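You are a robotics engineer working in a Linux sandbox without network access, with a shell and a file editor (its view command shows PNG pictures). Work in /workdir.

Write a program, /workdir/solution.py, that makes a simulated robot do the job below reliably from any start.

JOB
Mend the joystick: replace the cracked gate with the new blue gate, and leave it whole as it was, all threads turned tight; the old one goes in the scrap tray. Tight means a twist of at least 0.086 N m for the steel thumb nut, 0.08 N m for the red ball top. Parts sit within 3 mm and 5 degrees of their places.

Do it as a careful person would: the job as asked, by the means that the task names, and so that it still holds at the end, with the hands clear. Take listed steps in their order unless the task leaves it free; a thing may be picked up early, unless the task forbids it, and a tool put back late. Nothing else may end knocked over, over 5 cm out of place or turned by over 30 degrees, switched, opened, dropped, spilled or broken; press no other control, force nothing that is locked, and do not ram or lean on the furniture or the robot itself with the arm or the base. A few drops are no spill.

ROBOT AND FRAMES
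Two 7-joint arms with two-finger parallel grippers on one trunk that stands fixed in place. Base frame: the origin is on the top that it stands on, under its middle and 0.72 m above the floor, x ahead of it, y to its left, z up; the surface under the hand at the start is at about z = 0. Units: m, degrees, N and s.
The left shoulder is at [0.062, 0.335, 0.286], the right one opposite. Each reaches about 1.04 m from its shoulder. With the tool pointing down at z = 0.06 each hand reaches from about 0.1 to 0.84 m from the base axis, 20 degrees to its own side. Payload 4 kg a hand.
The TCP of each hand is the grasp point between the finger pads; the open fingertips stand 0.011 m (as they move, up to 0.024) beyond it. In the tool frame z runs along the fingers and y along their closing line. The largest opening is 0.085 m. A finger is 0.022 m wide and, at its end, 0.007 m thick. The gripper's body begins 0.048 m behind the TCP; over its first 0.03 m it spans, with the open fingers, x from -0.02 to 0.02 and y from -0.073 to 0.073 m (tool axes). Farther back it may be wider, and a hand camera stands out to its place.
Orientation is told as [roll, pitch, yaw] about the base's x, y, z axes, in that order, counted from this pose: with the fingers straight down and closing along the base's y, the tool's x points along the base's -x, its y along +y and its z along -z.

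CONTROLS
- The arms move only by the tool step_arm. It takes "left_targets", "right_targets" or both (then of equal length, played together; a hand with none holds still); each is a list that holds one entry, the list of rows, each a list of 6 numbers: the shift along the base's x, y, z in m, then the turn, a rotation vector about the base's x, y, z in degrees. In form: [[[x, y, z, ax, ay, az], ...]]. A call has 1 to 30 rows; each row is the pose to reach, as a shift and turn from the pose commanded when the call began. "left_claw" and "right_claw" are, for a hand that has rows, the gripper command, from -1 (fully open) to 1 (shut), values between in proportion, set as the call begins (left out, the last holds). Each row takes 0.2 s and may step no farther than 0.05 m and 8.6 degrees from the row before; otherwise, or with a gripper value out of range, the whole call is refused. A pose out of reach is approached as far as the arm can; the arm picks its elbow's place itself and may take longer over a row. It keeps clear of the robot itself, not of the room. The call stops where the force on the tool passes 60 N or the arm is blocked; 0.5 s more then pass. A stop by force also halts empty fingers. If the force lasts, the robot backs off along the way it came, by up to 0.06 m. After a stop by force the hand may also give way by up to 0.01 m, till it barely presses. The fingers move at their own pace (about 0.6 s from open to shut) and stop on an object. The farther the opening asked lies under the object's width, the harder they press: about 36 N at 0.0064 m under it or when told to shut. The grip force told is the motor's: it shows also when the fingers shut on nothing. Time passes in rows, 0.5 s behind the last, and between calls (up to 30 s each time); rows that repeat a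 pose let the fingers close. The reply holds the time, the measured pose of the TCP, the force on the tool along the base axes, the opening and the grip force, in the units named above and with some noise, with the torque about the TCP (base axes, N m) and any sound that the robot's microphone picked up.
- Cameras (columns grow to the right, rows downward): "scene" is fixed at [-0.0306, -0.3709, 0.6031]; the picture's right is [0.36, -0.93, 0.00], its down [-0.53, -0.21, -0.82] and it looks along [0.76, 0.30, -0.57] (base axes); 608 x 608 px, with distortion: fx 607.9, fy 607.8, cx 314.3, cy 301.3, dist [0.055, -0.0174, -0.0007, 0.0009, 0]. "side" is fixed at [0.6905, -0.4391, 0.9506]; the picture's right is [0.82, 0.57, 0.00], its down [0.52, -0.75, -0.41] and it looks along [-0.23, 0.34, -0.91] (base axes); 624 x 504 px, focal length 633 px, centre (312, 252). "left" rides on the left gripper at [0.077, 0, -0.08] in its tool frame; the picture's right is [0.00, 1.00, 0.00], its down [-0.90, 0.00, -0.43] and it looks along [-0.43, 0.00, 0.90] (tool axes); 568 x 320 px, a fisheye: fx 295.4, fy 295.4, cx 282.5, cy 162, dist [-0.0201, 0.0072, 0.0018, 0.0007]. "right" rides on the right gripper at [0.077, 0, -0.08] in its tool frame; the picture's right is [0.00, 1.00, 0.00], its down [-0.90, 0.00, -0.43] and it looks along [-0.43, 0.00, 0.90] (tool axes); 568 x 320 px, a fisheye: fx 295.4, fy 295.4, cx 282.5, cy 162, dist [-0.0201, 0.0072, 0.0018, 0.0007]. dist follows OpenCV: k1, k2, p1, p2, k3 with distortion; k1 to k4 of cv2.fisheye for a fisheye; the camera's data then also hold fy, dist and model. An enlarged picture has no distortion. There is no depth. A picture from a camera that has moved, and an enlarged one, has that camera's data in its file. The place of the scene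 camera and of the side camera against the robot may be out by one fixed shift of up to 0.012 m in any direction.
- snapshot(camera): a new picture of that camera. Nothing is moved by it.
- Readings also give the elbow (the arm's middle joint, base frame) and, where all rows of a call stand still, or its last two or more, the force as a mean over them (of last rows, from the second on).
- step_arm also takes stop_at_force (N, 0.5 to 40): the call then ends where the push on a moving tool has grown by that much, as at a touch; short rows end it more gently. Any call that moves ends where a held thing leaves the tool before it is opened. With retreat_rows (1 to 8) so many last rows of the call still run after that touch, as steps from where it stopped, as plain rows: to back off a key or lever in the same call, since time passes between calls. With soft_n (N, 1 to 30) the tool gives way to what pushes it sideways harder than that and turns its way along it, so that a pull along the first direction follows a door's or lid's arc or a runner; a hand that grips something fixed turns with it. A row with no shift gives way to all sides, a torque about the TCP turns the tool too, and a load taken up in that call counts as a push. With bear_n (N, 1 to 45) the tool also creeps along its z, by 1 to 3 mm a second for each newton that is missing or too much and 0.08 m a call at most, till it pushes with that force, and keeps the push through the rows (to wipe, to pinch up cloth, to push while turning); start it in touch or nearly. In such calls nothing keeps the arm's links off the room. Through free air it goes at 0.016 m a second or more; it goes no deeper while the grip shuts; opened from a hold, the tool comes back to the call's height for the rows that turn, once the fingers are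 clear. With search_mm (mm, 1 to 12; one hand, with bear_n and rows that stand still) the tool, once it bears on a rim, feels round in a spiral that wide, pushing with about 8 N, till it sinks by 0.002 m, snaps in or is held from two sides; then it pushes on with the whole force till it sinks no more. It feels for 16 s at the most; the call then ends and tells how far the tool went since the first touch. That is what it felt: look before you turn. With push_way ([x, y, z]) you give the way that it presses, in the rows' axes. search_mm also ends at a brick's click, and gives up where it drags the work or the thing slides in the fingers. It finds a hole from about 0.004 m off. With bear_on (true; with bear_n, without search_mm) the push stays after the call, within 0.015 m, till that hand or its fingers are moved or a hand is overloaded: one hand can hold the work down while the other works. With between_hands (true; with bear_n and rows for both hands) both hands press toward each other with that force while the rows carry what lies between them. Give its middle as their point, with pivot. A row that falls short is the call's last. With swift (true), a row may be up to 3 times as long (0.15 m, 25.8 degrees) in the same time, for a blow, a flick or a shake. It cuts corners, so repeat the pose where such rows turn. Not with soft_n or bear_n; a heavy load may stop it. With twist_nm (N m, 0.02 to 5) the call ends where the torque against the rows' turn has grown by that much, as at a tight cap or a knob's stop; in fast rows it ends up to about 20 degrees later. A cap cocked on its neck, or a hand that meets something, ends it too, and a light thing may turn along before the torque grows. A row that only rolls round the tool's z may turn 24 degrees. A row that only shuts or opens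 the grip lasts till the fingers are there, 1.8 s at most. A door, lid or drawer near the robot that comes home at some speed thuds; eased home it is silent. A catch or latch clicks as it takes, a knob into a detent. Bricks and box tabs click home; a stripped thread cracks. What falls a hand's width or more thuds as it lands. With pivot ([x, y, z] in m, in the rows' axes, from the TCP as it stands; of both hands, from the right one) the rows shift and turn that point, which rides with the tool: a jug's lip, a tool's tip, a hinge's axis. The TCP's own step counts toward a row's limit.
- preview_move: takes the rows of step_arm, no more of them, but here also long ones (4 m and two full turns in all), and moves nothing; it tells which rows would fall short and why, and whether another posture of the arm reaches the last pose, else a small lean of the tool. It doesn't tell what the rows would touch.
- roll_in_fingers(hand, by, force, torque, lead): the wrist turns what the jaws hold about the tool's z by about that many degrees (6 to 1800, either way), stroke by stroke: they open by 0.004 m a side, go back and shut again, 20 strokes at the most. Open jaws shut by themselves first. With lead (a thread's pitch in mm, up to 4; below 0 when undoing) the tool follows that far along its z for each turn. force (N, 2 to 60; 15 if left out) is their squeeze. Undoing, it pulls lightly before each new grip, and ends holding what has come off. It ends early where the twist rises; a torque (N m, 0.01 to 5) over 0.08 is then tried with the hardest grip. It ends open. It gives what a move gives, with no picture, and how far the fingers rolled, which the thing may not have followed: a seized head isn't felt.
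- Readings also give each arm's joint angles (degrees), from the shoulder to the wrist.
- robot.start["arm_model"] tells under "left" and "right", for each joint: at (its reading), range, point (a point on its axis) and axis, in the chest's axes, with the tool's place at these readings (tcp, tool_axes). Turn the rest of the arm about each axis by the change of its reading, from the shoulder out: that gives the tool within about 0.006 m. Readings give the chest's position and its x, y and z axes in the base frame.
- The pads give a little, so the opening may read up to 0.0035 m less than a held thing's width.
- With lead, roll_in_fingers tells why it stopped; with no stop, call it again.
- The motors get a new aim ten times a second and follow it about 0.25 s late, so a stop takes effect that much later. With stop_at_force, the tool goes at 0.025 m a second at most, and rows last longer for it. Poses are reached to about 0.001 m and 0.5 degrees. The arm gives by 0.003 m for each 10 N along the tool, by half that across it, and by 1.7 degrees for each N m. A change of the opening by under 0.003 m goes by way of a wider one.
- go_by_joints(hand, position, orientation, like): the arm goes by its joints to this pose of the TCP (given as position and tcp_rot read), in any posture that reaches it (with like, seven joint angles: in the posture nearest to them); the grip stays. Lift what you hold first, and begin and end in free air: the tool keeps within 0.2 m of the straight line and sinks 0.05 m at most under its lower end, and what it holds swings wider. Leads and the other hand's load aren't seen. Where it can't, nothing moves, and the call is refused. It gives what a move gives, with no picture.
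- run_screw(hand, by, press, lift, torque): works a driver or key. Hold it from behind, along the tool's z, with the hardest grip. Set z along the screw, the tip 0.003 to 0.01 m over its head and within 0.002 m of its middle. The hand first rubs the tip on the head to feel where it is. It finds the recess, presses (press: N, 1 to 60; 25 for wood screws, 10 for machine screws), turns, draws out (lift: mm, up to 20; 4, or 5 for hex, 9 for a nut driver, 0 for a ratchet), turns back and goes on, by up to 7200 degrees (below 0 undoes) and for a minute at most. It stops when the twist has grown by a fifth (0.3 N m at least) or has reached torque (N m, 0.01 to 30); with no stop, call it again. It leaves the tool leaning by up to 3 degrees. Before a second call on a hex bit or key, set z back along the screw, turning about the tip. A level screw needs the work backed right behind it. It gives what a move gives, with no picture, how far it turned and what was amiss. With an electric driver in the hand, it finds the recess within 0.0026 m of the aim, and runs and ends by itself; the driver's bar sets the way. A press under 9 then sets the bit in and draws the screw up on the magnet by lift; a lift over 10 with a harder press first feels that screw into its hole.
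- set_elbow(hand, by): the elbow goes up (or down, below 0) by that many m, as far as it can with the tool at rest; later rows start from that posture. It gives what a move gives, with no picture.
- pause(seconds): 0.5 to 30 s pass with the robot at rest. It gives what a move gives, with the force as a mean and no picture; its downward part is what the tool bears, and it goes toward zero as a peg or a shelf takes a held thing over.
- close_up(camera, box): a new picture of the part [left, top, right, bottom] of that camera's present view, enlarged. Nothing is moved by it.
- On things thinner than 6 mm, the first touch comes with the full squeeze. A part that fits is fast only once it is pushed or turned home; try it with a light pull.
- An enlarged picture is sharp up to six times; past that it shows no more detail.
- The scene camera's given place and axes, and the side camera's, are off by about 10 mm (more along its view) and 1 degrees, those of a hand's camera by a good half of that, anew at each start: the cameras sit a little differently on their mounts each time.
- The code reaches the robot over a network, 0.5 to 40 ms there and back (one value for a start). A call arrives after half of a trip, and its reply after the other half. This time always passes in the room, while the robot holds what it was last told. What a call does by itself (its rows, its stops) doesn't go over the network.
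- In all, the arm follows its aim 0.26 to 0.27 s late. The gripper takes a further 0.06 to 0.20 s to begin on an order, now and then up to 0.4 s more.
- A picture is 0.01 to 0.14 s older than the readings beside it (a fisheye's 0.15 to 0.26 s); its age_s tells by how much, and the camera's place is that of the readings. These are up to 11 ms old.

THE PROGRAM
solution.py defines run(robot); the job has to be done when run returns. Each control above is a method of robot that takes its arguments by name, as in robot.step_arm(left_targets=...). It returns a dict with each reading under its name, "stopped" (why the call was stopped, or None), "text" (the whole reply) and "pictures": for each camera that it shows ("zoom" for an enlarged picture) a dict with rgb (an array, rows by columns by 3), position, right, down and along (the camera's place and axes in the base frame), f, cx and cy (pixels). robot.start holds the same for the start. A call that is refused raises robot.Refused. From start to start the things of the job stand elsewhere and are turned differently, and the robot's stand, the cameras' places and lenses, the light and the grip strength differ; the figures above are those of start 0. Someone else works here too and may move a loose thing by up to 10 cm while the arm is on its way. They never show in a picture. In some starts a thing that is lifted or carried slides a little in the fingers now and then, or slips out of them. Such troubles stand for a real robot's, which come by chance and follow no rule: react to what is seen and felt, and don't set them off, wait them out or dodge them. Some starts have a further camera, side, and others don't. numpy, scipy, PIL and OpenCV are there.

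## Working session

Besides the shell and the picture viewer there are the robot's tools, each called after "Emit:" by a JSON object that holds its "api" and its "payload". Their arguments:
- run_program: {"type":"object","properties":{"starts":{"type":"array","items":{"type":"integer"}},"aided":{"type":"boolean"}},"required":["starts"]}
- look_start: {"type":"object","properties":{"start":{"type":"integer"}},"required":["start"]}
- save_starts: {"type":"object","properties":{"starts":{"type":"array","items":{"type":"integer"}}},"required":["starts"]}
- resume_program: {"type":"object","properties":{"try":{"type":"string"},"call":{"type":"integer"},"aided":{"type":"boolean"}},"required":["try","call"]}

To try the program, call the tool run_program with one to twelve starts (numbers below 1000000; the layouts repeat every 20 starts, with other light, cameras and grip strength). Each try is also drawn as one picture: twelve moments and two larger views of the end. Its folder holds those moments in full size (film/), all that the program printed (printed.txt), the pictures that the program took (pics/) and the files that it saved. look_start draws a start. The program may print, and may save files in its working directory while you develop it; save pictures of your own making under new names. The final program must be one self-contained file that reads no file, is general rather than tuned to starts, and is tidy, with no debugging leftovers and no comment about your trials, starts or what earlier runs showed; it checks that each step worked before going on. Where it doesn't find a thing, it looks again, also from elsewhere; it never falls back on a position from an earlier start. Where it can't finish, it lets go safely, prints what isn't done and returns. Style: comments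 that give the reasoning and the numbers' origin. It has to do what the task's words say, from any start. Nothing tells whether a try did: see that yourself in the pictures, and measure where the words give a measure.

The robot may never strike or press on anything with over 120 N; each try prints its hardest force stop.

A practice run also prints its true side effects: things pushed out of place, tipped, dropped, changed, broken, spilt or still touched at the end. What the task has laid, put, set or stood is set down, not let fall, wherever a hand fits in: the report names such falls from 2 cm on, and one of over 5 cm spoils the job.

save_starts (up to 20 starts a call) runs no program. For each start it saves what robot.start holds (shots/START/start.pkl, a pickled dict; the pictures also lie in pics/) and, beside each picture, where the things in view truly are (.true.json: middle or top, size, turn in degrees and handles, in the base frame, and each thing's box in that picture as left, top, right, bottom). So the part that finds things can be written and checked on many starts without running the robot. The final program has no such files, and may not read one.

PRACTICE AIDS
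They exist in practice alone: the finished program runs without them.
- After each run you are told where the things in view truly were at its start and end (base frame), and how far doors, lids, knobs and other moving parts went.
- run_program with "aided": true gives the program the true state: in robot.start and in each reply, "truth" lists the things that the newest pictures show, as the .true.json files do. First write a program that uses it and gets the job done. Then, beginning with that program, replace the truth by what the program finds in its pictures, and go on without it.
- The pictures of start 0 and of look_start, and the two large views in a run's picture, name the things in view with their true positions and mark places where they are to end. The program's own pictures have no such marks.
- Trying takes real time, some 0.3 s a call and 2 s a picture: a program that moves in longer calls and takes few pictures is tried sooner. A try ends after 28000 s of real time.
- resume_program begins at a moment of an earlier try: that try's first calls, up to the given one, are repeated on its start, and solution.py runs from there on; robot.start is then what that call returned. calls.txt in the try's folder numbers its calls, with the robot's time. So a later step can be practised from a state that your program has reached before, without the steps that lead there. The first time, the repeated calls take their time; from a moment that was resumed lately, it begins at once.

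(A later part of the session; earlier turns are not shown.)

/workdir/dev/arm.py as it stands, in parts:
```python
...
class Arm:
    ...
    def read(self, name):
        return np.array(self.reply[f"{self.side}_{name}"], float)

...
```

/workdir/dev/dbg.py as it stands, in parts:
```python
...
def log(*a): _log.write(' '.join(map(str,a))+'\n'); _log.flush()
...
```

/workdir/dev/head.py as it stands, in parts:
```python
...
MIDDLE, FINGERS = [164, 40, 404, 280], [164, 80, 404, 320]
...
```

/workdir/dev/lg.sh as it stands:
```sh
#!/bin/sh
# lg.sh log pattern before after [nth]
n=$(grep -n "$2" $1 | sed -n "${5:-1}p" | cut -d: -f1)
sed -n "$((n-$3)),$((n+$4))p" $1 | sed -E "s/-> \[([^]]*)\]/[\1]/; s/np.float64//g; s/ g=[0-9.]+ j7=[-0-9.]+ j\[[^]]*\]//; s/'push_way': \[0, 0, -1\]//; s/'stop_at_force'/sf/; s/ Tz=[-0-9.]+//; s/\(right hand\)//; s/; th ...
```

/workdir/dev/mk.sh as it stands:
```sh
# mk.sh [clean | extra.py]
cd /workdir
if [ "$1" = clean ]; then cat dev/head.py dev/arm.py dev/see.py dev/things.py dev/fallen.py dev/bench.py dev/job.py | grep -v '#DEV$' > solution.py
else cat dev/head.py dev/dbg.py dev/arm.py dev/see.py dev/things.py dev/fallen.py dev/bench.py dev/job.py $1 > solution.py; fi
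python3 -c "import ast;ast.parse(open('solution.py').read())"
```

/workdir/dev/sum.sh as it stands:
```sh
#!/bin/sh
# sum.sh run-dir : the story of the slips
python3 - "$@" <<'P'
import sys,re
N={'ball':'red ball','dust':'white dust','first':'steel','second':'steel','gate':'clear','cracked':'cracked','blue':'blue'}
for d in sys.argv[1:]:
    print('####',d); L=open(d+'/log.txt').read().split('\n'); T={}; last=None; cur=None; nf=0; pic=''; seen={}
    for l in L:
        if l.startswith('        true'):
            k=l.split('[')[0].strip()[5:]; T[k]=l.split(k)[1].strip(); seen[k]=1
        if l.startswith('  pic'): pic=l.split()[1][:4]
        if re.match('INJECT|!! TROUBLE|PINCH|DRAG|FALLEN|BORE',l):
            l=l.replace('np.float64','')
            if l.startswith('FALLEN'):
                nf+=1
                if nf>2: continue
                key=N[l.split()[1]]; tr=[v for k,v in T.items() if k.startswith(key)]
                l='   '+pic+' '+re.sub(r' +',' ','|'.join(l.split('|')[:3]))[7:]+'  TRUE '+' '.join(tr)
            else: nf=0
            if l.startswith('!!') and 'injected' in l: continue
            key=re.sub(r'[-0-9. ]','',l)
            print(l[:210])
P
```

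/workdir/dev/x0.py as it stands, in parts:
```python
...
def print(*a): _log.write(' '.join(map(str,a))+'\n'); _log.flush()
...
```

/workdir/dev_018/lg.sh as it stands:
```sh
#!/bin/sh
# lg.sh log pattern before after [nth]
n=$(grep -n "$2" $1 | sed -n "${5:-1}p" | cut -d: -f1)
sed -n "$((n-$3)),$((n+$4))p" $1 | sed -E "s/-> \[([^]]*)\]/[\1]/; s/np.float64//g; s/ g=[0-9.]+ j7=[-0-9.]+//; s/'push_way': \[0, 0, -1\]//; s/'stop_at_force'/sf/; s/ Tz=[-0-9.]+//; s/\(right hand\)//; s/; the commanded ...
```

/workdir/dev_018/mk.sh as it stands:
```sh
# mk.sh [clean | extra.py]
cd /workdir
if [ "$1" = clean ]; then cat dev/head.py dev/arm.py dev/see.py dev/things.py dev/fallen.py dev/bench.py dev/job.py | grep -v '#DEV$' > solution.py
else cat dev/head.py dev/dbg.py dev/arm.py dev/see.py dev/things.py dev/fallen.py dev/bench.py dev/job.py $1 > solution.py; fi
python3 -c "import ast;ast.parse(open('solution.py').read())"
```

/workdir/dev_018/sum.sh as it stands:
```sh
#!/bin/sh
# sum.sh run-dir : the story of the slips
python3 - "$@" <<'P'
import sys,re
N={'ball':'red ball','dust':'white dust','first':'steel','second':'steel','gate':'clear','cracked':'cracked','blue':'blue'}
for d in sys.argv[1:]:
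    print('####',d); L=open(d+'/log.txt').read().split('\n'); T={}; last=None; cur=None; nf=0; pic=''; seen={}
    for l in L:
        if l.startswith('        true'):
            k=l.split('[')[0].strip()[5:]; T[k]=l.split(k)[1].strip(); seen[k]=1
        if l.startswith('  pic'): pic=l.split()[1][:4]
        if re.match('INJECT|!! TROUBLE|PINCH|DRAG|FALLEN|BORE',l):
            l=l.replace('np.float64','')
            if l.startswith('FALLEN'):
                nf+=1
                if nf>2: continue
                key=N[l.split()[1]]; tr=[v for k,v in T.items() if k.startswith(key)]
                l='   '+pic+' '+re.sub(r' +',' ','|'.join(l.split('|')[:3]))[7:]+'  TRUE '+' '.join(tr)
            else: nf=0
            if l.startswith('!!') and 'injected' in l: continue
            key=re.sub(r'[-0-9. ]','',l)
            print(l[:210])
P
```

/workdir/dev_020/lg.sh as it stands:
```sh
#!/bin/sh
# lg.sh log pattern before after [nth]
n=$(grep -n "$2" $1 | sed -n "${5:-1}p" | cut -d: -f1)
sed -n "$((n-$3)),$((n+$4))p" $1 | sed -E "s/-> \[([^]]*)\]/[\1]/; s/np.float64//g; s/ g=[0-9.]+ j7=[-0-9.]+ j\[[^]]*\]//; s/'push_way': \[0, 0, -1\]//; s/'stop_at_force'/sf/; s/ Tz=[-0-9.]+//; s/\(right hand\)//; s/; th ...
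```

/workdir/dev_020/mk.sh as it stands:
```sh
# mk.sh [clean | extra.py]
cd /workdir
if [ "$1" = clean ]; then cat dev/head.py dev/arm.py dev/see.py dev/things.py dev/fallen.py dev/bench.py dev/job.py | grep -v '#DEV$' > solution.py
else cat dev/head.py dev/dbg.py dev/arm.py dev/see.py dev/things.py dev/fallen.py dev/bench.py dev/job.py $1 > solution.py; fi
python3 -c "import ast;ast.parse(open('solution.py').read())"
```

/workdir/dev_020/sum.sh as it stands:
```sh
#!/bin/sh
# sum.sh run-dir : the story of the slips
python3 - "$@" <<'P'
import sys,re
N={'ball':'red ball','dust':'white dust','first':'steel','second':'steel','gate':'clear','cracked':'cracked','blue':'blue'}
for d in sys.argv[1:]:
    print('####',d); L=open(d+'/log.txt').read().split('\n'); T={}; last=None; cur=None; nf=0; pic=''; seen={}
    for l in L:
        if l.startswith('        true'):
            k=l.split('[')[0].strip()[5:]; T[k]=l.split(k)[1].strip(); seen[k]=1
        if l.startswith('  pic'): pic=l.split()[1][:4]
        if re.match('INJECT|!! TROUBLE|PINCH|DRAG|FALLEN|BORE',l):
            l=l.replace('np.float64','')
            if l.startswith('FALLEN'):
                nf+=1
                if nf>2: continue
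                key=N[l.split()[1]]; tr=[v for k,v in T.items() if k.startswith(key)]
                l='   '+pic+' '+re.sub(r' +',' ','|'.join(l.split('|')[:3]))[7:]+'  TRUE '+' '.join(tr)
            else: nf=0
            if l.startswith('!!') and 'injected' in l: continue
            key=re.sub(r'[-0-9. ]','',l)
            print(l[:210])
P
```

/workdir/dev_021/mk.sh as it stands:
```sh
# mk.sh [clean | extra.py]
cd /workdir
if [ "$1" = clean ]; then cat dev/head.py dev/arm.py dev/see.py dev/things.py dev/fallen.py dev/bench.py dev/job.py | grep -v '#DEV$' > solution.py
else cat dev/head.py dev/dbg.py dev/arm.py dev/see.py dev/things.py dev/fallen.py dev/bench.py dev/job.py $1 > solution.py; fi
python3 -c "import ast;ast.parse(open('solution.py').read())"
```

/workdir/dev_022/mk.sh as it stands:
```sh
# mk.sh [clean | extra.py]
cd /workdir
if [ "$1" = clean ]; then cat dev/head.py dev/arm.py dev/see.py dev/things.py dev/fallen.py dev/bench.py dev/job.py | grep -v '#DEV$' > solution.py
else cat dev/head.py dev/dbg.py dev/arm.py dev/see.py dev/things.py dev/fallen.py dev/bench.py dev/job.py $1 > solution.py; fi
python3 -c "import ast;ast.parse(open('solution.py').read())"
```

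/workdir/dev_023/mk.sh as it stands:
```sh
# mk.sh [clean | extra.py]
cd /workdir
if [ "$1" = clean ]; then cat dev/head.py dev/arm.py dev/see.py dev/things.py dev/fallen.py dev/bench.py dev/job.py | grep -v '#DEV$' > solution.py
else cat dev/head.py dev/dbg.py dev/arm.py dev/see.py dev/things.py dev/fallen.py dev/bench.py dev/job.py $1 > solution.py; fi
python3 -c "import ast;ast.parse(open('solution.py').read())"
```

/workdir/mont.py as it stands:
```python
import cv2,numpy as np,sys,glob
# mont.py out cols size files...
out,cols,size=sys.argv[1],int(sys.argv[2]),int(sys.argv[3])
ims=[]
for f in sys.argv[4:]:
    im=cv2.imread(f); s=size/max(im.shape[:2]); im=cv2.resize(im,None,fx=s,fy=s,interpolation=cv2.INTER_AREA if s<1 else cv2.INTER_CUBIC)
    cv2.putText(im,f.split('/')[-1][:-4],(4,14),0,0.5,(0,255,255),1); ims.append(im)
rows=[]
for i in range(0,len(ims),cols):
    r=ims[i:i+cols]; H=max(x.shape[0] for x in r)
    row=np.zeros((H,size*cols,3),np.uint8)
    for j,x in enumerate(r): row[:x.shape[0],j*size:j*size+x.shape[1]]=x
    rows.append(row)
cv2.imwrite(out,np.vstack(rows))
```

```bash
cd /workdir; sh dev/sum.sh runs/025_*; W=200 sh dev/lg.sh runs/025_start318/log.txt TROUBLE 14 60; grep -n "SPOT\|^CAL" runs/025_start318/log.txt
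```

```text
#### runs/025_start315
!! TROUBLE gate cover it slipped out of the fingers
   p025 gate cover [ 599. -204. 103.] | 0.51 [ 601.3 -204.7 43.8] t8 0 | 0.44 [ 599.1 -205.1 43.9] t13 0   TRUE [0.6, -0.202, 0.054] -97.0 0
   p030 gate cover [ 654. -186. 15.] | 0.49 [ 599.5 -204.9 43.4] t9 0 | 0.45 [ 630.6 -225. 81.8] t52 0   TRUE [0.6, -0.202, 0.054] -97.0 0
PINCH gate cover [ 570.1 -198.5   71.8] [-8.  0.  0.] 0 0.058
   p036 gate cover [560. -65. 7.] | 0.76 [560.3 -65.7 10.6] t0 1 | 0.41 [615.6 -56.5 54.6] t63 0   TRUE [0.56, -0.066, 0.01] 5.0 0
!! TROUBLE dust sleeve the fingers did not close on the dust sleeve
#### runs/025_start318
!! TROUBLE gate cover the fingers met something over the gate cover
DRAG gate cover [-0.01208515 -0.01593579  0.        ] [-173.    0.    0.]
   p041 gate cover [ 392. -287. 7.] | 0.77 [ 391.3 -287. 10.6] t0 1 | 0.77 [ 391.3 -287. 10.6] t0 1   TRUE [0.392, -0.286, 0.01] -91.0 0
DRAG gate cover [-0.01208515 -0.01593579  0.        ] [-173.    0.    0.]
   p044 gate cover [ 391. -287. 7.] | 0.79 [ 391.1 -287.2 10.3] t0 1 | 0.78 [ 391.3 -287.3 10.3] t0 1   TRUE [0.392, -0.287, 0.01] -91.0 0
DRAG gate cover [-0.01208515 -0.01593579  0.        ] [-173.    0.    0.]
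   p047 gate cover [ 391. -287. 7.] | 0.77 [ 391.1 -287.2 10.2] t0 1 | 0.76 [ 391.1 -287.3 10.2] t0 1   TRUE [0.392, -0.287, 0.01] -91.0 0
DRAG gate cover [-0.01208515 -0.01593579  0.        ] [-173.    0.    0.]
   p050 gate cover [ 391. -287. 7.] | 0.77 [ 391.1 -287.3 10.3] t0 1 | 0.75 [ 391.4 -287.4 10. ] t0 1   TRUE [0.392, -0.287, 0.01] -91.0 0
DRAG gate cover [-0.01208515 -0.01593579  0.        ] [-173.    0.    0.]
   p053 gate cover [ 391. -287. 7.] | 0.77 [ 391.2 -287.4 10.2] t0 1 | 0.76 [ 391.2 -287.5 10.4] t0 1   TRUE [0.392, -0.287, 0.01] -91.0 0
DRAG gate cover [-0.01208515 -0.01593579  0.        ] [-173.    0.    0.]
   p056 gate cover [ 391. -287. 7.] | 0.78 [ 391.2 -287.5 10.7] t0 1 | 0.77 [ 391.3 -287.6 10.5] t0 1   TRUE [0.392, -0.287, 0.01] -91.0 0
DRAG gate cover [-0.01208515 -0.01593579  0.        ] [-173.    0.    0.]
   p059 gate cover [ 391. -288. 7.] | 0.77 [ 391.1 -287.6 10.4] t0 1 | 0.75 [ 391.2 -287.7 10.3] t0 1   TRUE [0.392, -0.287, 0.01] -91.0 0
DRAG gate cover [-0.01208515 -0.01593579  0.        ] [-173.    0.    0.]
   p062 gate cover [ 391. -288. 7.] | 0.78 [ 391. -287.8 10.6] t0 1 | 0.77 [ 391. -287.8 10.4] t0 1   TRUE [0.392, -0.287, 0.01] -91.0 0
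DRAG gate cover [-0.01208515 -0.01593579  0.        ] [-173.    0.    0.]
   p065 gate cover [ 391. -288. 7.] | 0.77 [ 391. -287.9 10.3] t0 1 | 0.76 [ 391. -287.9 10.3] t0 1   TRUE [0.392, -0.287, 0.01] -91.0 0
DRAG gate cover [-0.01208515 -0.01593579  0.        ] [-173.    0.    0.]
   p068 gate cover [ 391. -288. 7.] | 0.79 [ 391. -287.9 10.4] t0 1 | 0.79 [ 391. -288. 10.4] t0 1   TRUE [0.392, -0.287, 0.01] -91.0 0
DRAG gate cover [-0.01208515 -0.01593579  0.        ] [-173.    0.    0.]
   p071 gate cover [ 391. -288. 7.] | 0.80 [ 391.3 -288.1 10.6] t0 1 | 0.80 [ 391.3 -288.1 10.6] t0 1   TRUE [0.392, -0.287, 0.01] -91.0 0
DRAG gate cover [-0.01208515 -0.01593579  0.        ] [-173.    0.    0.]
!! TROUBLE gate cover the gate cover could not be stood upright
#### runs/025_start322
!! TROUBLE gate cover it slipped out of the fingers
   p025 gate cover [ 473. -297. 31.] | 0.75 [ 476.6 -300.8 10.6] t0 1 | 0.74 [ 476.8 -300.7 10.2] t0 1   TRUE [0.477, -0.301, 0.01] -45.0 0
  t=619.6 1x[0.0, 0.0, 0.0] w63.3  [572.5, -235.1, 62.5] [0.1, 25.2, -97.3] F=[-0.25, 0.01, 0.2] o=62.8 
  t=621.1 5x[0.0, 0.0, 20.0]  {sf: 6} [571.3, -235.7, 81.6] [0.2, 25.2, -97.3] F=[-0.8, -0.1, -0.3] o=62.8 
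  t=622.2 2x[0.0, 0.0, 72.5]   [572.3, -234.8, 154.7] [0.2, 25.2, -97.3] F=[-0.1, -0.2, 0.4] o=62.8 
  t=623.7 4x[-0.5, 0.0, 0.0]/25 w68.0  [571.5, -236.1, 153.8] [-0.3, 0.4, -97.0] F=[-0.1, -0.6, 0.1] o=68.0 
  pic p033_check_case_
CASE [ 571.73 -235.31   -7.21] 6 0.17
  t=626.1 4x[-141.7, -67.5, 1.5]/6   [428.1, -301.0, 156.2] [0.2, 0.1, -90.6] F=[0.5, 0.0, 0.7] o=68.0 
  pic p034_close_views_
SEARCH gate cover [(0.84, [430.7, -336.5, 7.0], -87.6), (0.27, [406.2, -317.1, 2.5], 2.3), (0.22, [382.6, -346.4, -9.9], -85.0)]
== take gate cover
  t=630.4 12x[1.7, -34.2, -0.4]/87 w68.0  [432.1, -336.3, 155.2] [-0.2, 0.2, -177.5] F=[0.0, 0.2, -0.1] o=68.0 
  t=635.5 23x[0.0, 0.0, -112.4]  {sf: 4} [431.3, -337.0, 42.0] [-0.2, 0.2, -177.3] F=[-0.1, 0.6, -0.2] o=68.0 
        true clear gate cover1 [0.392, -0.286, 0.01] -91.0 0
  t=637.0 3x[0.0, 0.0, -15.0]  {sf: 4} [432.3, -336.9, 29.6] [-0.3, 0.2, -177.3] F=[-0.2, -0.3, 1.3] o=68.0 stopped in row 3 FORCE
!! TROUBLE gate cover the fingers met something over the gate cover
  t=637.9 1x[0.0, 0.0, 0.0] w77.0  [432.2, -336.9, 29.4] [-0.3, 0.2, -177.3] F=[0.26, -0.23, 0.24] o=76.7 
  t=639.4 5x[0.0, 0.0, 20.0]  {sf: 6} [431.2, -336.3, 49.3] [-0.3, 0.2, -177.3] F=[-0.6, -0.2, 0.3] o=76.7 
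  t=640.6 3x[0.0, 0.0, 105.4]   [432.4, -336.9, 153.7] [-0.3, 0.3, -177.3] F=[1.0, 0.4, 0.2] o=76.7 
  t=643.3 11x[141.1, 101.2, 0.0]/80 w68.0  [573.1, -235.0, 154.6] [-0.2, 0.3, -97.0] F=[0.1, -1.1, -0.7] o=68.1 
  pic p035_check_case_
CASE [ 571.79 -235.32   -7.22] 6 0.19
  t=645.1 1x[-1.1, -0.2, 0.4]/0 w68.0  [571.5, -235.8, 154.7] [-0.1, 0.3, -97.2] F=[-0.6, -0.3, -0.1] o=68.1 
  pic p036_check_case_
CASE [ 571.6  -235.43   -7.18] 6 0.15
  t=648.2 4x[-140.4, -69.4, 0.1]/6   [430.3, -304.5, 154.9] [-0.1, 0.1, -91.0] F=[0.2, -0.1, -0.1] o=68.1 
  pic p037_close_views_
SEARCH gate cover [(0.77, [391.5, -287.3, 7.0], 89.0), (0.31, [443.9, -423.0, 2.1], -84.9), (0.31, [443.8, -399.4, 5.6], -91.2)]
  t=650.6 2x[-43.5, 48.9, 0.0]/8   [388.2, -256.4, 154.5] [0.1, 0.2, -82.6] F=[-0.1, -1.2, 0.0] o=68.1 
  pic p038_close_views_
SEARCH gate cover [(0.83, [391.7, -287.2, 7.0], -91.0), (0.3, [406.7, -203.5, 18.0], -87.9), (0.25, [405.6, -226.5, 15.8], -84.6)]
SWIVEL [] []
DRAG gate cover [-0.01208515 -0.01593579  0.        ] [-173.    0.    0.]
  t=655.3 12x[4.1, -31.1, 0.1]/90 w0.0  [392.0, -286.5, 155.2] [-0.1, 0.2, -172.7] F=[-1.0, 0.1, 0.4] o=0.0 
  t=661.0 25x[0.0, 0.0, -121.8]  {sf: 3} [390.7, -285.9, 37.0] [-0.1, 0.1, -172.5] F=[-0.2, -0.1, -0.4] o=0.0 stopped in row 25 FORCE
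  t=667.6 30x[-12.1, -15.9, 0.0]  {'bear_n': 6, } [381.4, -300.9, 36.8] [-0.2, 0.3, -172.6] F=[1.0, 1.9, 5.0] o=0.0 
        true joystick case1 [0.639, -0.244, 0.05] -7.0 0
  t=669.1 5x[0.0, 0.0, 20.0]  {sf: 6} [380.0, -302.4, 54.6] [-0.1, 0.2, -172.6] F=[-0.4, 0.5, 0.2] o=0.0 
  t=670.4 3x[0.0, 0.0, 98.2]   [378.2, -302.8, 151.7] [-0.1, 0.2, -172.6] F=[-0.7, 0.5, 1.1] o=0.0 
  t=673.5 13x[10.1, 31.7, 0.0]/90   [389.8, -270.9, 153.6] [0.0, 0.1, -82.6] F=[0.2, 0.6, -0.4] o=0.0 
  pic p039_close_views_
  t=680.1 25x[4.0, -32.0, 1.4]/180   [393.7, -302.3, 154.5] [-0.2, 0.1, 97.1] F=[-0.5, 0.3, 1.3] o=0.0 
  pic p040_close_views_
  t=684.2 12x[13.7, 17.4, 0.3]/90   [407.4, -285.1, 154.8] [0.2, 0.1, -172.4] F=[0.5, -0.6, 0.4] o=0.0 
  pic p041_close_views_
FALLEN gate cover [ 392. -287.    7.] | 0.77 [ 391.3 -287.    10.6] t0 1 | 0.77 [ 391.3 -287.    10.6] t0 1 | 0.42 [ 411.  -250.9   22. ] t93 0 | 0.38 [ 395.2 -275.7   41.6] t62 0 | 0.39 [ 370.9 -238.
SWIVEL [] []
DRAG gate cover [-0.01208515 -0.01593579  0.        ] [-173.    0.    0.]
  t=692.5 1x[-16.2, -1.8, 0.0]/0 w0.0  [389.0, -286.6, 154.4] [0.2, 0.2, -172.5] F=[0.1, -0.1, 0.0] o=0.0 
  t=698.2 25x[0.0, 0.0, -121.8]  {sf: 3} [390.6, -286.7, 36.9] [0.1, 0.1, -172.5] F=[-0.6, 0.4, 1.5] o=0.0 stopped in row 25 FORCE
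  t=704.7 30x[-12.1, -15.9, 0.0]  {'bear_n': 6, } [380.7, -300.6, 36.9] [-0.2, 0.5, -172.5] F=[1.1, 2.3, 5.3] o=0.0 
        true clear gate cover1 [0.392, -0.287, 0.01] -91.0 0
        true white dust sleeve1 [0.697, -0.129, 0.021] 2.0 0
        true steel thumb nut2 [0.511, -0.113, 0.013] -162.0 0
  t=706.3 5x[0.0, 0.0, 20.0]  {sf: 6} [379.4, -302.0, 54.8] [0.0, 0.4, -172.5] F=[-1.0, 0.7, 0.6] o=0.0 
  t=707.5 3x[0.0, 0.0, 98.1]   [380.5, -300.7, 151.0] [0.0, 0.5, -172.4] F=[0.5, 0.2, -0.6] o=0.0 
  t=710.8 13x[10.0, 31.7, 0.0]/90   [389.3, -271.0, 153.1] [0.2, 0.2, -82.7] F=[0.1, 0.6, -0.3] o=0.0 
  pic p042_close_views_
  t=717.2 24x[4.1, -31.7, 1.9]/180   [393.8, -302.9, 155.6] [-0.1, 0.1, 97.7] F=[-0.1, -0.4, 0.2] o=0.0 
  pic p043_close_views_
  t=721.1 12x[13.5, 17.9, -0.3]/90   [407.1, -283.7, 154.3] [0.0, 0.2, -172.4] F=[0.1, 0.1, 0.0] o=0.0 
  pic p044_close_views_
FALLEN gate cover [ 391. -287.    7.] | 0.79 [ 391.1 -287.2   10.3] t0 1 | 0.78 [ 391.3 -287.3   10.3] t0 1 | 0.76 [ 391.4 -287.5   10.1] t0 1 | 0.38 [ 419.9 -261.    -4. ] t78 0 | 0.36 [ 389.1 -240.9
SWIVEL [] []
DRAG gate cover [-0.01208515 -0.01593579  0.        ] [-173.    0.    0.]
  t=729.5 1x[-15.9, -2.7, 0.2]/0 w0.0  [390.4, -287.0, 155.1] [0.0, 0.3, -172.5] F=[0.2, -0.6, -0.1] o=0.0 
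  t=735.2 25x[0.0, 0.0, -121.8]  {sf: 3} [389.8, -287.4, 36.9] [0.0, 0.2, -172.6] F=[0.0, 1.4, 0.6] o=0.0 stopped in row 25 FORCE
  t=741.7 30x[-12.1, -15.9, 0.0]  {'bear_n': 6, } [380.0, -301.7, 36.9] [-0.1, 0.4, -172.6] F=[1.9, 2.8, 5.7] o=0.0 
        true scrap tray1 [0.404, -0.182, 0.02] 2.0 0
  t=743.3 5x[0.0, 0.0, 20.0]  {sf: 6} [378.6, -302.8, 55.0] [0.0, 0.3, -172.6] F=[0.1, 0.5, -0.9] o=0.0 
  t=744.4 3x[0.0, 0.0, 98.1]   [378.7, -302.4, 152.6] [0.1, 0.4, -172.6] F=[-0.1, -0.5, -0.5] o=0.0 
  t=748.2 12x[10.1, 31.7, 0.0]/90   [388.8, -271.1, 151.5] [-0.1, 0.2, -82.5] F=[0.4, 0.4, -0.5] o=0.0 
  pic p045_close_views_
  t=754.8 24x[4.4, -31.7, 3.5]/180   [392.6, -303.8, 155.9] [-0.1, 0.5, 97.5] F=[0.7, 0.8, 0.0] o=0.0 
  pic p046_close_views_
  t=758.8 12x[14.0, 18.3, -0.3]/90   [406.2, -285.1, 155.8] [0.2, 0.3, -172.4] F=[-0.1, -0.1, 0.1] o=0.0 
29:CAL [ 0.57184031 -0.23408958 -7.45224474] [0.00807394 0.00478421 0.0023235  0.00349413 0.00407397 0.00535054] 0.2980751830101781 [7, 9, 9, 9, 7, 6, 8]
96:SPOT ball top [0.005 0.09 ] 0.0
121:SPOT dust sleeve [0.07 0.08] 0.0
205:SPOT first thumb nut [-0.06  0.1 ] 180.0
294:SPOT second thumb nut [-0.115  0.105] 180.0
320:SPOT gate cover [-0.205 -0.115] 270.0
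```

```bash
cd /workdir; for s in 315 318 322; do echo == $s; head -2 runs/024_start$s/calls.txt; grep -v "step_arm\|pause" runs/024_start$s/calls.txt | awk '$2<1500{printf "%s:%.0f%s ",$1,$2,substr($4,1,1)}'; echo; done; grep -v "step_arm\|pause" runs/023_start247/calls.txt | awk '{printf "%s:%.0f%s ",$1,$2,substr($4,1,1)}'; ls runs/023_start247/*.png | xargs -n1 basename | tr '\n' ' '
```

```text
== 315
1 1.2 s step_arm
2 4.3 s step_arm
3:10g 6:12s 9:18s 12:24s 15:27s 18:31s 21:35s 24:38s 27:45s 30:48s 33:51s 36:54s 39:67s 79:171c 89:189s 95:196c 105:216s 145:318c 155:336s 195:439c 205:462s 211:471c 223:504c 226:508s 234:518c 245:547c 248:550c 251:555s 254:559c 266:580c 274:593c 279:613s 281:614c 302:643s 305:646c 314:664c 323:685s 326:687c 329:694c 332:698c 335:725c 338:732c 341:736c 344:764s 347:768c 350:772c 353:776c 356:806c 359:810c 362:817c 365:845c 368:851c 371:854c 374:857c 377:884s 380:888c 383:894c 386:899c 389:923c 392:929c 395:934c 398:955s 401:958c 404:965c 407:969c 410:994c 413:1001c 416:1005c 419:1032c 422:1039c 425:1044c 428:1069c 431:1076c 434:1080c 437:1103s 440:1105c 443:1112c 446:1116c 449:1150g 452:1154c 455:1161c 458:1165c 466:1208c 469:1214c 472:1218c 475:1244s 478:1248c 481:1251c 484:1255c 487:1280c 490:1283c 493:1288c 496:1313c 499:1317c 502:1321c 505:1350c 508:1353c 511:1357c 514:1379c 517:1382c 520:1385c 523:1415s 526:1418c 529:1424c 532:1429c 535:1456c 538:1463c 541:1473g 544:1476c 
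== 318
1 0.8 s step_arm
2 3.1 s step_arm
3:14g 6:16s 9:22s 12:29s 15:32s 18:36s 21:40s 24:42s 27:50s 30:53s 33:56s 36:58s 39:71s 79:174c 89:193s 97:202c 107:226s 147:326c 158:353s 198:454c 209:479s 215:487c 226:515c 229:519s 235:528c 246:557c 249:560c 252:564s 255:568c 267:588c 273:600c 278:620s 280:621c 290:638s 293:640c 299:654c 304:669s 306:670c 318:688s 321:691c 328:706c 332:715s 334:716c 401:851s 404:854c 411:869c 415:882s 417:883c 478:1004s 481:1007c 487:1016c 491:1028s 493:1029c 507:1050s 510:1053c 516:1063c 520:1073s 522:1074c 534:1088c 538:1097c 542:1106c 546:1115c 553:1122s 556:1124c 559:1131c 562:1135c 577:1187g 580:1190c 583:1196c 586:1200c 598:1239s 600:1240c 610:1260c 613:1266c 616:1271c 628:1312s 630:1313c 640:1333c 643:1339c 646:1343c 658:1381s 660:1382c 670:1403c 673:1410c 676:1414c 693:1455c 696:1462c 699:1466c 705:1480c 709:1491s 711:1492c 
== 322
1 1.2 s step_arm
2 3.9 s step_arm
3:16g 6:18s 9:25s 12:31s 15:34s 18:38s 21:43s 24:45s 27:54s 30:56s 33:59s 36:62s 39:72s 79:177c 89:196s 97:204c 107:225s 147:329c 157:347s 197:451c 208:477s 214:485c 225:514c 228:518s 234:527c 245:554c 248:557c 251:562s 254:566c 266:585c 272:597c 277:618s 279:620c 301:650c 307:657s 310:664g 313:668c 319:679c 328:699s 331:701c 334:708c 337:712c 352:773c 355:779c 358:784c 361:813s 364:816c 367:823c 370:828c 373:854c 376:861c 379:866c 382:896c 385:902c 388:907c 391:930c 394:935c 397:938c 400:960s 403:963c 406:970c 409:975c 412:1002c 415:1009c 418:1014c 421:1040s 424:1043c 427:1050c 430:1054c 433:1077c 436:1084c 439:1088c 442:1112s 445:1116c 448:1123c 451:1128c 454:1153c 457:1160c 460:1164c 463:1192c 466:1197c 469:1204c 472:1208c 476:1234s 479:1237c 482:1243c 485:1248c 488:1272s 491:1275c 494:1282c 497:1287c 500:1321g 503:1324c 506:1331c 509:1335c 512:1365c 515:1371c 518:1376c 521:1399c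 524:1403c 527:1406c 530:1429c 533:1433c 536:1436c 539:1464c 542:1467c 545:1470c 548:1500s 
3:11g 6:13s 9:20s 12:26s 15:29s 18:33s 21:38s 24:40s 27:49s 30:51s 33:55s 36:58s 39:71s 81:176c 91:195s 99:204c 109:228s 149:330c 159:347s 201:451c 212:477s 218:486c 229:514c 232:518s 238:527c 249:556c 252:559c 255:563s 258:567c 270:587c 276:600c 281:620s 283:621c 300:646s 303:649c 309:662c 314:677s 316:678c 331:700s 334:703c 341:719c 345:728s 347:730c 408:851s 411:853c 417:862c 421:870s 423:871c 482:990s 485:993c 491:1003c 495:1015s 497:1016c 525:1061s 528:1064c 534:1074c 538:1085s 540:1086c 601:1217c 604:1220c film.png p001_surveys_.png p002_calibrate_.png p003_calibrate_.png p004_calibrate_.png p005_calibrate_.png p006_calibrate_.png p007_calibrate_.png p008_surveys_.png p009_surveys_.png p010_surveys_.png p011_surveys_.png p012_check_case_.png p013_measure_grasp_ball.png p014_check_case_.png p015_measure_grasp_dust.png p016_check_case_.png p017_measure_grasp_first.png p018_check_case_.png p019_measure_grasp_second.png p020_check_case_.png p021_measure_grasp_gate.png p022_close_views_.png p023_check_case_.png p024_measure_grasp_cracked.png p025_close_views_.png p026_close_views_.png p027_check_case_.png p028_close_views_.png p029_close_views_.png p030_measure_grasp_blue.png p031_case_has_stayed_blue.png p032_measure_grasp_blue.png p033_check_case_.png p034_close_views_.png p035_measure_grasp_gate.png p036_case_has_stayed_gate.png p037_measure_grasp_gate.png p038_check_case_.png p039_close_views_.png p040_measure_grasp_second.png p041_case_has_stayed_second.png p042_measure_grasp_second.png p043_check_case_.png p044_close_views_.png p045_measure_grasp_first.png p046_case_has_stayed_first.png p047_measure_grasp_first.png p048_check_case_.png p049_close_views_.png p050_measure_grasp_dust.png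 p051_case_has_stayed_dust.png p052_measure_grasp_dust.png p053_check_case_.png p054_close_views_.png p055_measure_grasp_ball.png p056_case_has_stayed_ball.png p057_measure_grasp_ball.png p058_close_views_.png p059_close_views_.png 
```

```bash
cd /workdir; cat > dev/e7.py <<'E'


# ---- experiment: just look
def run(robot):
    for k in ('t','right_position','right_tcp_rot','right_force','right_opening','right_finger_force'): print(k,robot.start.get(k))
    r=robot.close_up(camera='right',box=FINGERS); cv2.imwrite('a.png',r['pictures']['zoom']['rgb'][...,::-1])
    r=robot.snapshot(camera='right'); cv2.imwrite('b.png',r['pictures']['right']['rgb'][...,::-1])
    for t in r['truth']: print({k:v for k,v in t.items() if k in('name','centre','yaw','tilt')})
    r=robot.pause(seconds=0.5)
    for k in ('t','right_position','right_tcp_rot','right_force','right_opening','right_finger_force'): print(k,r.get(k))
E
sh dev/mk.sh dev/e7.py; sed -n 505,553p runs/024_start318/calls.txt | awk '{printf "%s:%s%s ",$1,$2,substr($4,1,2)}'; echo; sed -n 76,90p runs/024_start318/calls.txt | awk '{printf "%s:%s%s ",$1,$2,substr($4,1,2)}'; echo; grep -c DRAG runs/0{18,20,21,22}_*/log.txt | grep -v ":0"
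```

```text
505:1049.5st 506:1050.5pa 507:1050.5sn 508:1051.9st 509:1052.9pa 510:1052.9cl 511:1054.2st 512:1059.2st 513:1060.5st 514:1061.7st 515:1062.7pa 516:1062.7cl 517:1064.0st 518:1071.7st 519:1072.7pa 520:1072.7sn 521:1073.8pa 522:1073.8cl 523:1074.6st 524:1075.5st 525:1076.7st 526:1077.8st 527:1078.9st 528:1080.1st 529:1081.2st 530:1082.3st 531:1085.1st 532:1086.6st 533:1087.6pa 534:1087.6cl 535:1094.3st 536:1095.8st 537:1096.8pa 538:1096.8cl 539:1103.5st 540:1105.0st 541:1106.0pa 542:1106.0cl 543:1112.7st 544:1114.2st 545:1115.2pa 546:1115.2cl 547:1116.4st 548:1117.8st 549:1119.2st 550:1119.9st 551:1121.2st 552:1122.2pa 553:1122.2sn 
76:172.6st 77:173.5st 78:174.5pa 79:174.5cl 80:176.3st 81:183.7st 82:184.8st 83:186.6st 84:187.5st 85:189.0st 86:190.2st 87:192.3st 88:193.3pa 89:193.3sn 90:194.9st 
runs/018_start200/log.txt:7
runs/018_start202/log.txt:5
runs/018_start205/log.txt:9
runs/020_start208/log.txt:4
runs/020_start210/log.txt:4
runs/020_start215/log.txt:1
runs/021_start210/log.txt:1
runs/021_start214/log.txt:4
```

Emit:
{"api": "resume_program", "payload": {"try": "024_start318", "call": 522, "aided": true}}

```text
start 318: the program ran to its end; ended at 1065 s after 3 calls; force stops 0; side effects: as ball is still touched; picture: runs/026_start318/film.png
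truly, at the start (base frame, m): joystick case middle [0.64, -0.243, 0.05], turned -8.0 degrees; blue gate middle [0.843, -0.146, 0.02], turned 2.0 degrees; clear gate cover middle [0.572, -0.234, 0.05], turned -8.0 degrees; white dust sleeve middle [0.572, -0.234, 0.067], turned -8.0 degrees; steel thumb nut middle [0.567, -0.273, 0.059], turned -8.0 degrees; steel thumb nut middle [0.577, -0.194, 0.059], turned -8.0 degrees; red ball top middle [0.572, -0.234, 0.099], turned -8.0 degrees; cracked gate middle [0.572, -0.234, 0.042], turned -8.0 degrees; scrap top [0.404, -0.181, 0.011], turned 2.0 degrees; leaflet middle [0.67, 0.122, 0.133], turned 18.0 degrees; scrap tray middle [0.404, -0.181, 0.02], turned 2.0 degrees; orange t-shirt middle [0.181, 0.008, 0.028]; joystick repair board middle [0.63, -0.213, 0.008], turned 2.0 degrees
truly, at the end (base frame, m): joystick case middle [0.639, -0.243, 0.05], turned -7.0 degrees; blue gate middle [0.572, -0.235, 0.042], turned -7.0 degrees; clear gate cover middle [0.429, -0.33, 0.01], turned -88.0 degrees; white dust sleeve middle [0.572, -0.235, 0.061], turned -3.0 degrees; steel thumb nut middle [0.562, -0.114, 0.013], turned -161.0 degrees; steel thumb nut middle [0.506, -0.112, 0.013], turned -161.0 degrees; red ball top middle [0.572, -0.236, 0.119], turned -15.0 degrees; cracked gate middle [0.404, -0.179, 0.016], turned 2.0 degrees; scrap top [0.403, -0.181, 0.011], turned 2.0 degrees; joystick repair board middle [0.63, -0.214, 0.008], turned 2.0 degrees; scrap tray middle [0.403, -0.181, 0.02], turned 2.0 degrees; leaflet middle [0.67, 0.122, 0.133], turned 18.0 degrees
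t 1064.0
right_position [0.5716, -0.2367, 0.1427]
right_tcp_rot [-0.6, 0.8, -116.5]
right_force [0.3, 0.1, 0.3]
right_opening 0.0327
right_finger_force 39.1
{'name': 'joystick case', 'centre': [0.639, -0.243, 0.05], 'yaw': -7.0, 'tilt': 0}
{'name': 'blue gate', 'centre': [0.572, -0.235, 0.042], 'yaw': -7.0, 'tilt': 0}
{'name': 'clear gate cover', 'centre': [0.429, -0.33, 0.01], 'yaw': -88.0, 'tilt': 0}
{'name': 'white dust sleeve', 'centre': [0.572, -0.235, 0.061], 'yaw': -3.0, 'tilt': 0}
{'name': 'steel thumb nut', 'centre': [0.562, -0.114, 0.013], 'yaw': -161.0, 'tilt': 0}
{'name': 'steel thumb nut', 'centre': [0.506, -0.112, 0.013], 'yaw': -161.0, 'tilt': 0}
{'name': 'red ball top', 'centre': [0.572, -0.236, 0.119], 'yaw': -15.0, 'tilt': 0}
{'name': 'cracked gate', 'centre': [0.404, -0.179, 0.016], 'yaw': 2.0, 'tilt': 0}
{'name': 'scrap', 'yaw': 2.0}
{'name': 'joystick repair board', 'centre': [0.63, -0.214, 0.008], 'yaw': 2.0, 'tilt': 0}
{'name': 'scrap tray', 'centre': [0.403, -0.181, 0.02], 'yaw': 2.0, 'tilt': 0}
{'name': 'leaflet', 'centre': [0.67, 0.122, 0.133], 'yaw': 18.0, 'tilt': 0}
t 1065.1
right_position [0.5716, -0.2367, 0.1427]
right_tcp_rot [-0.6, 0.8, -116.5]
right_force [-0.2, 0.2, -0.5]
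right_opening 0.0327
right_finger_force 39.9
```

```bash
cd /workdir; cat > dev/t26.py <<'E'
import sys,glob,re,collections,numpy as np
DROP={'ball':89,'dust':53,'first':57.8,'second':57.8,'gate':47,'blue':37}
S=collections.defaultdict(list)
for d in sorted(sum((glob.glob(p) for p in sys.argv[1:]),[])):
    try: L=open(d+'/log.txt').read().split('== fit ')[1:]
    except OSError: continue
    for b in L:
        n=b.split()[0]; b=b.split('== take')[0]
        c=[float(x) for x in re.findall(r'CREEP ([-0-9.]+)',b)]; g=re.findall(r'GRASP.*False \[.*\] \[(.*)\] (.*)',b)
        if c: S[n].append((round(c[-1]-DROP[n],1),len(c),d[5:8]+d[-3:],[(x.split()[2],s) for x,s in g[:3]]))
for n,v in S.items():
    a=np.array([x[0] for x in v]); print(n,len(a),'mean %.2f sd %.2f'%(a.mean(),a.std()),np.percentile(a,[0,10,50,90,100]))
    for x in sorted(v,reverse=True)[:6]: print('    ',x)
    print('     many creeps',[x[1:3] for x in v if x[1]>2])
E
python3 dev/t26.py 'runs/018_*' 'runs/020_*' 'runs/021_*' 'runs/023_*' 'runs/025_*'; grep -h "^CAL" runs/023_*/log.txt runs/025_*/log.txt | sed -E 's/([0-9]\.[0-9]{4})[0-9]+/\1/g'; grep GRASP runs/025_start318/log.txt; python3 mont.py /tmp/m.png 3 420 runs/026_start318/a.png runs/025_start318/p013*.png runs/023_start247/p055*.png runs/023_start247/p057*.png runs/026_start318/b.png
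```

```text
blue 31 mean 0.84 sd 0.40 [0.3 0.5 0.8 1.3 2.4]
     (2.4, 2, '020211', [('-0.03', '0.69'), ('-1.6', '0.65')])
     (1.3, 2, '023246', [('0.79', '0.76'), ('-0.63', '0.67')])
     (1.3, 2, '023244', [('0.69', '0.71'), ('-0.72', '0.71')])
     (1.3, 2, '023241', [('0.72', '0.76'), ('-0.08', '0.69')])
     (1.1, 2, '023242', [('1.12', '0.56'), ('-0.24', '0.52')])
     (1.1, 2, '020215', [('0.98', '0.7'), ('-0.49', '0.69')])
     many creeps []
gate 29 mean 0.18 sd 0.26 [-0.4  -0.12  0.2   0.5   0.6 ]
     (0.6, 1, '021218', [('0.37', '0.89')])
     (0.5, 1, '023250', [('0.46', '0.89')])
     (0.5, 1, '023240', [('0.35', '0.88')])
     (0.5, 1, '020212', [('0.19', '0.91')])
     (0.4, 1, '025315', [('0.15', '0.95')])
     (0.4, 1, '023249', [('0.39', '0.96')])
     many creeps []
second 29 mean -0.09 sd 0.66 [-2.6  -0.72  0.    0.4   1.4 ]
     (1.4, 2, '021219', [('1.18', '1.0'), ('-0.76', '1.0')])
     (0.5, 1, '018203', [('1.23', '1.0'), ('0.33', '0.92')])
     (0.4, 1, '023250', [('0.6', '0.99')])
     (0.4, 1, '023244', [('0.44', '0.96')])
     (0.4, 1, '018203', [('0.76', '1.0')])
     (0.3, 1, '023249', [('0.2', '1.0')])
     many creeps [(3, '021217')]
first 25 mean -0.28 sd 0.34 [-0.8  -0.7  -0.3   0.16  0.5 ]
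     (0.5, 1, '023242', [('0.47', '0.97')])
     (0.4, 1, '020212', [('0.42', '0.85'), ('-0.09', '0.98')])
     (0.2, 1, '023241', [('0.68', '1.0')])
     (0.1, 1, '025315', [('0.05', '0.84')])
     (0.1, 1, '021219', [('-0.02', '1.0')])
     (-0.1, 1, '023243', [('0.15', '0.88')])
     many creeps []
dust 25 mean -0.34 sd 0.34 [-0.9  -0.7  -0.3  -0.04  0.9 ]
     (0.9, 4, '023247', [('-0.31', '0.72')])
     (0.0, 2, '021217', [('0.09', '0.78')])
     (0.0, 2, '020209', [('0.14', '0.8')])
     (-0.1, 2, '023241', [('0.1', '0.78')])
     (-0.2, 2, '023248', [('0.01', '0.82')])
     (-0.2, 2, '023234', [('-0.34', '0.85')])
     many creeps [(3, '023245'), (4, '023247')]
ball 28 mean 0.68 sd 0.41 [0.   0.27 0.65 1.09 2.  ]
     (2.0, 2, '020212', [('-0.28', '0.96'), ('-0.85', '0.98'), ('1.45', '0.9')])
     (1.4, 2, '020212', [('-0.54', '0.96'), ('-0.76', '0.98'), ('2.08', '0.9')])
     (1.3, 2, '021218', [('1.83', '0.96'), ('-0.54', '0.94')])
     (1.0, 2, '023245', [('0.71', '0.96'), ('-0.58', '0.96')])
     (1.0, 2, '023240', [('0.48', '0.98'), ('-0.25', '0.98')])
     (1.0, 1, '023246', [('0.84', '1.0')])
     many creeps []
CAL [ 0.5988 -0.2127  0.4043] [-0.0032 -0.0034  0.0080  0.0043  0.0052  0.0089] 0.2083 [8, 9, 9, 7, 8, 7, 8]
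CAL [ 0.5947 -0.1601  1.1494] [ 0.0077 -0.0002 -0.0096  0.0058  0.0046 -0.0029] 0.2852 [9, 8, 9, 8, 7, 7, 8]
CAL [ 0.5770 -0.1786 13.1918] [ 0.0005  0.0046  0.0008 -0.0123  0.0049 -0.0087] 0.2178 [8, 8, 9, 8, 8, 7, 8]
CAL [ 0.6095 -0.1909 -1.8351] [-0.0013   0.0024 -0.0050 -0.0143  0.0077 -0.0032] 0.2407 [9, 8, 9, 7, 7, 7, 8]
CAL [ 0.5609 -0.2473  5.3090] [-0.0020 -0.0018 -0.0011 -0.0033  0.0093 -0.0050] 0.2138 [9, 9, 9, 7, 8, 7, 8]
CAL [ 0.5854 -0.1887 -4.0783] [ 0.0029  0.0009 -0.0018 -0.0027 -0.0083  0.0018] 0.2306 [9, 8, 9, 8, 7, 7, 8]
CAL [ 0.5881 -0.1539 -1.7922  ] [ 0.0007 -0.0011  0.0058 -0.0020 -0.0048  0.0026 ] 0.2100 [9, 8, 8, 8, 8, 7, 8]
CAL [ 0.5862 -0.1596  1.7337] [-0.0052  0.0016  0.0017 -0.0047  0.0104 -0.0136] 0.2248 [9, 9, 9, 7, 8, 7, 8]
CAL [ 0.5723 -0.2141 -8.5145] [-0.0031  0.0036   0.0004  0.0003 -0.0063  0.0044] 0.1919 [9, 8, 9, 8, 8, 7, 8]
CAL [ 0.5475 -0.1498  0.1953] [-0.0004  0.0087 -0.0090   0.0075 -0.0085 -0.0012] 0.2374 [9, 9, 9, 7, 8, 7, 8]
CAL [ 0.5836 -0.1688 -0.5406] [ 0.0045  0.0026  0.0005  0.0015 -0.0005  0.0068] 0.2510 [9, 9, 9, 8, 8, 7, 8]
CAL [ 0.6235 -0.2161 20.8769] [ 0.0002 -0.0012 -0.0060  -0.0027  0.0015  0.0069] 0.2329 [9, 8, 9, 8, 8, 7, 8]
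CAL [ 0.5997 -0.2044 10.9408] [-3.1359e-03 -8.0418e-05  1.2243e-02 -8.1826e-03
CAL [ 0.5718 -0.2340 -7.4522] [0.0080 0.0047 0.0023  0.0034 0.0040 0.0053] 0.2980 [7, 9, 9, 9, 7, 6, 8]
CAL [ 0.6096 -0.1907  -1.9610 ] [ 0.0016 -0.0008 -0.0031    0.0035 -0.0016  0.0034 ] 0.2339 [9, 9, 9, 8, 8, 7, 8]
GRASP ball top False [  0.     0.   -27.77   0.     0.  ] [-0.    0.14  2.06 -0.02  0.  ] 0.96
GRASP dust sleeve True [  1.18  -0.   -36.     0.     0.  ] [ 0.49 -0.29  0.   -0.01  0.  ] 0.67
GRASP first thumb nut False [  0.     0.   -27.43   0.     0.  ] [ 0.03 -0.27  1.34 -0.34  0.  ] 0.95
GRASP second thumb nut False [  0.     0.   -27.23   0.     0.  ] [-0.02 -0.22 -0.05  0.09  0.  ] 0.99
GRASP gate cover True [ -0.54  -0.   -22.     0.     0.  ] [ 1.15 -0.26 -0.02 -0.18  0.02] 0.86
GRASP cracked gate True [ -0.79  -0.   -21.     0.     0.  ] [ 0.57 -0.21  0.08  0.47  0.09] 0.88
GRASP blue gate True [ 11.8    0.   -22.84  25.     0.  ] [-0.46 -0.18 -0.18 -0.07  0.19] 0.74
GRASP blue gate False [ 11.34  -0.18 -23.02  24.93   0.19] [-0.78 -0.32  0.62 -0.11  0.11] 0.74
```

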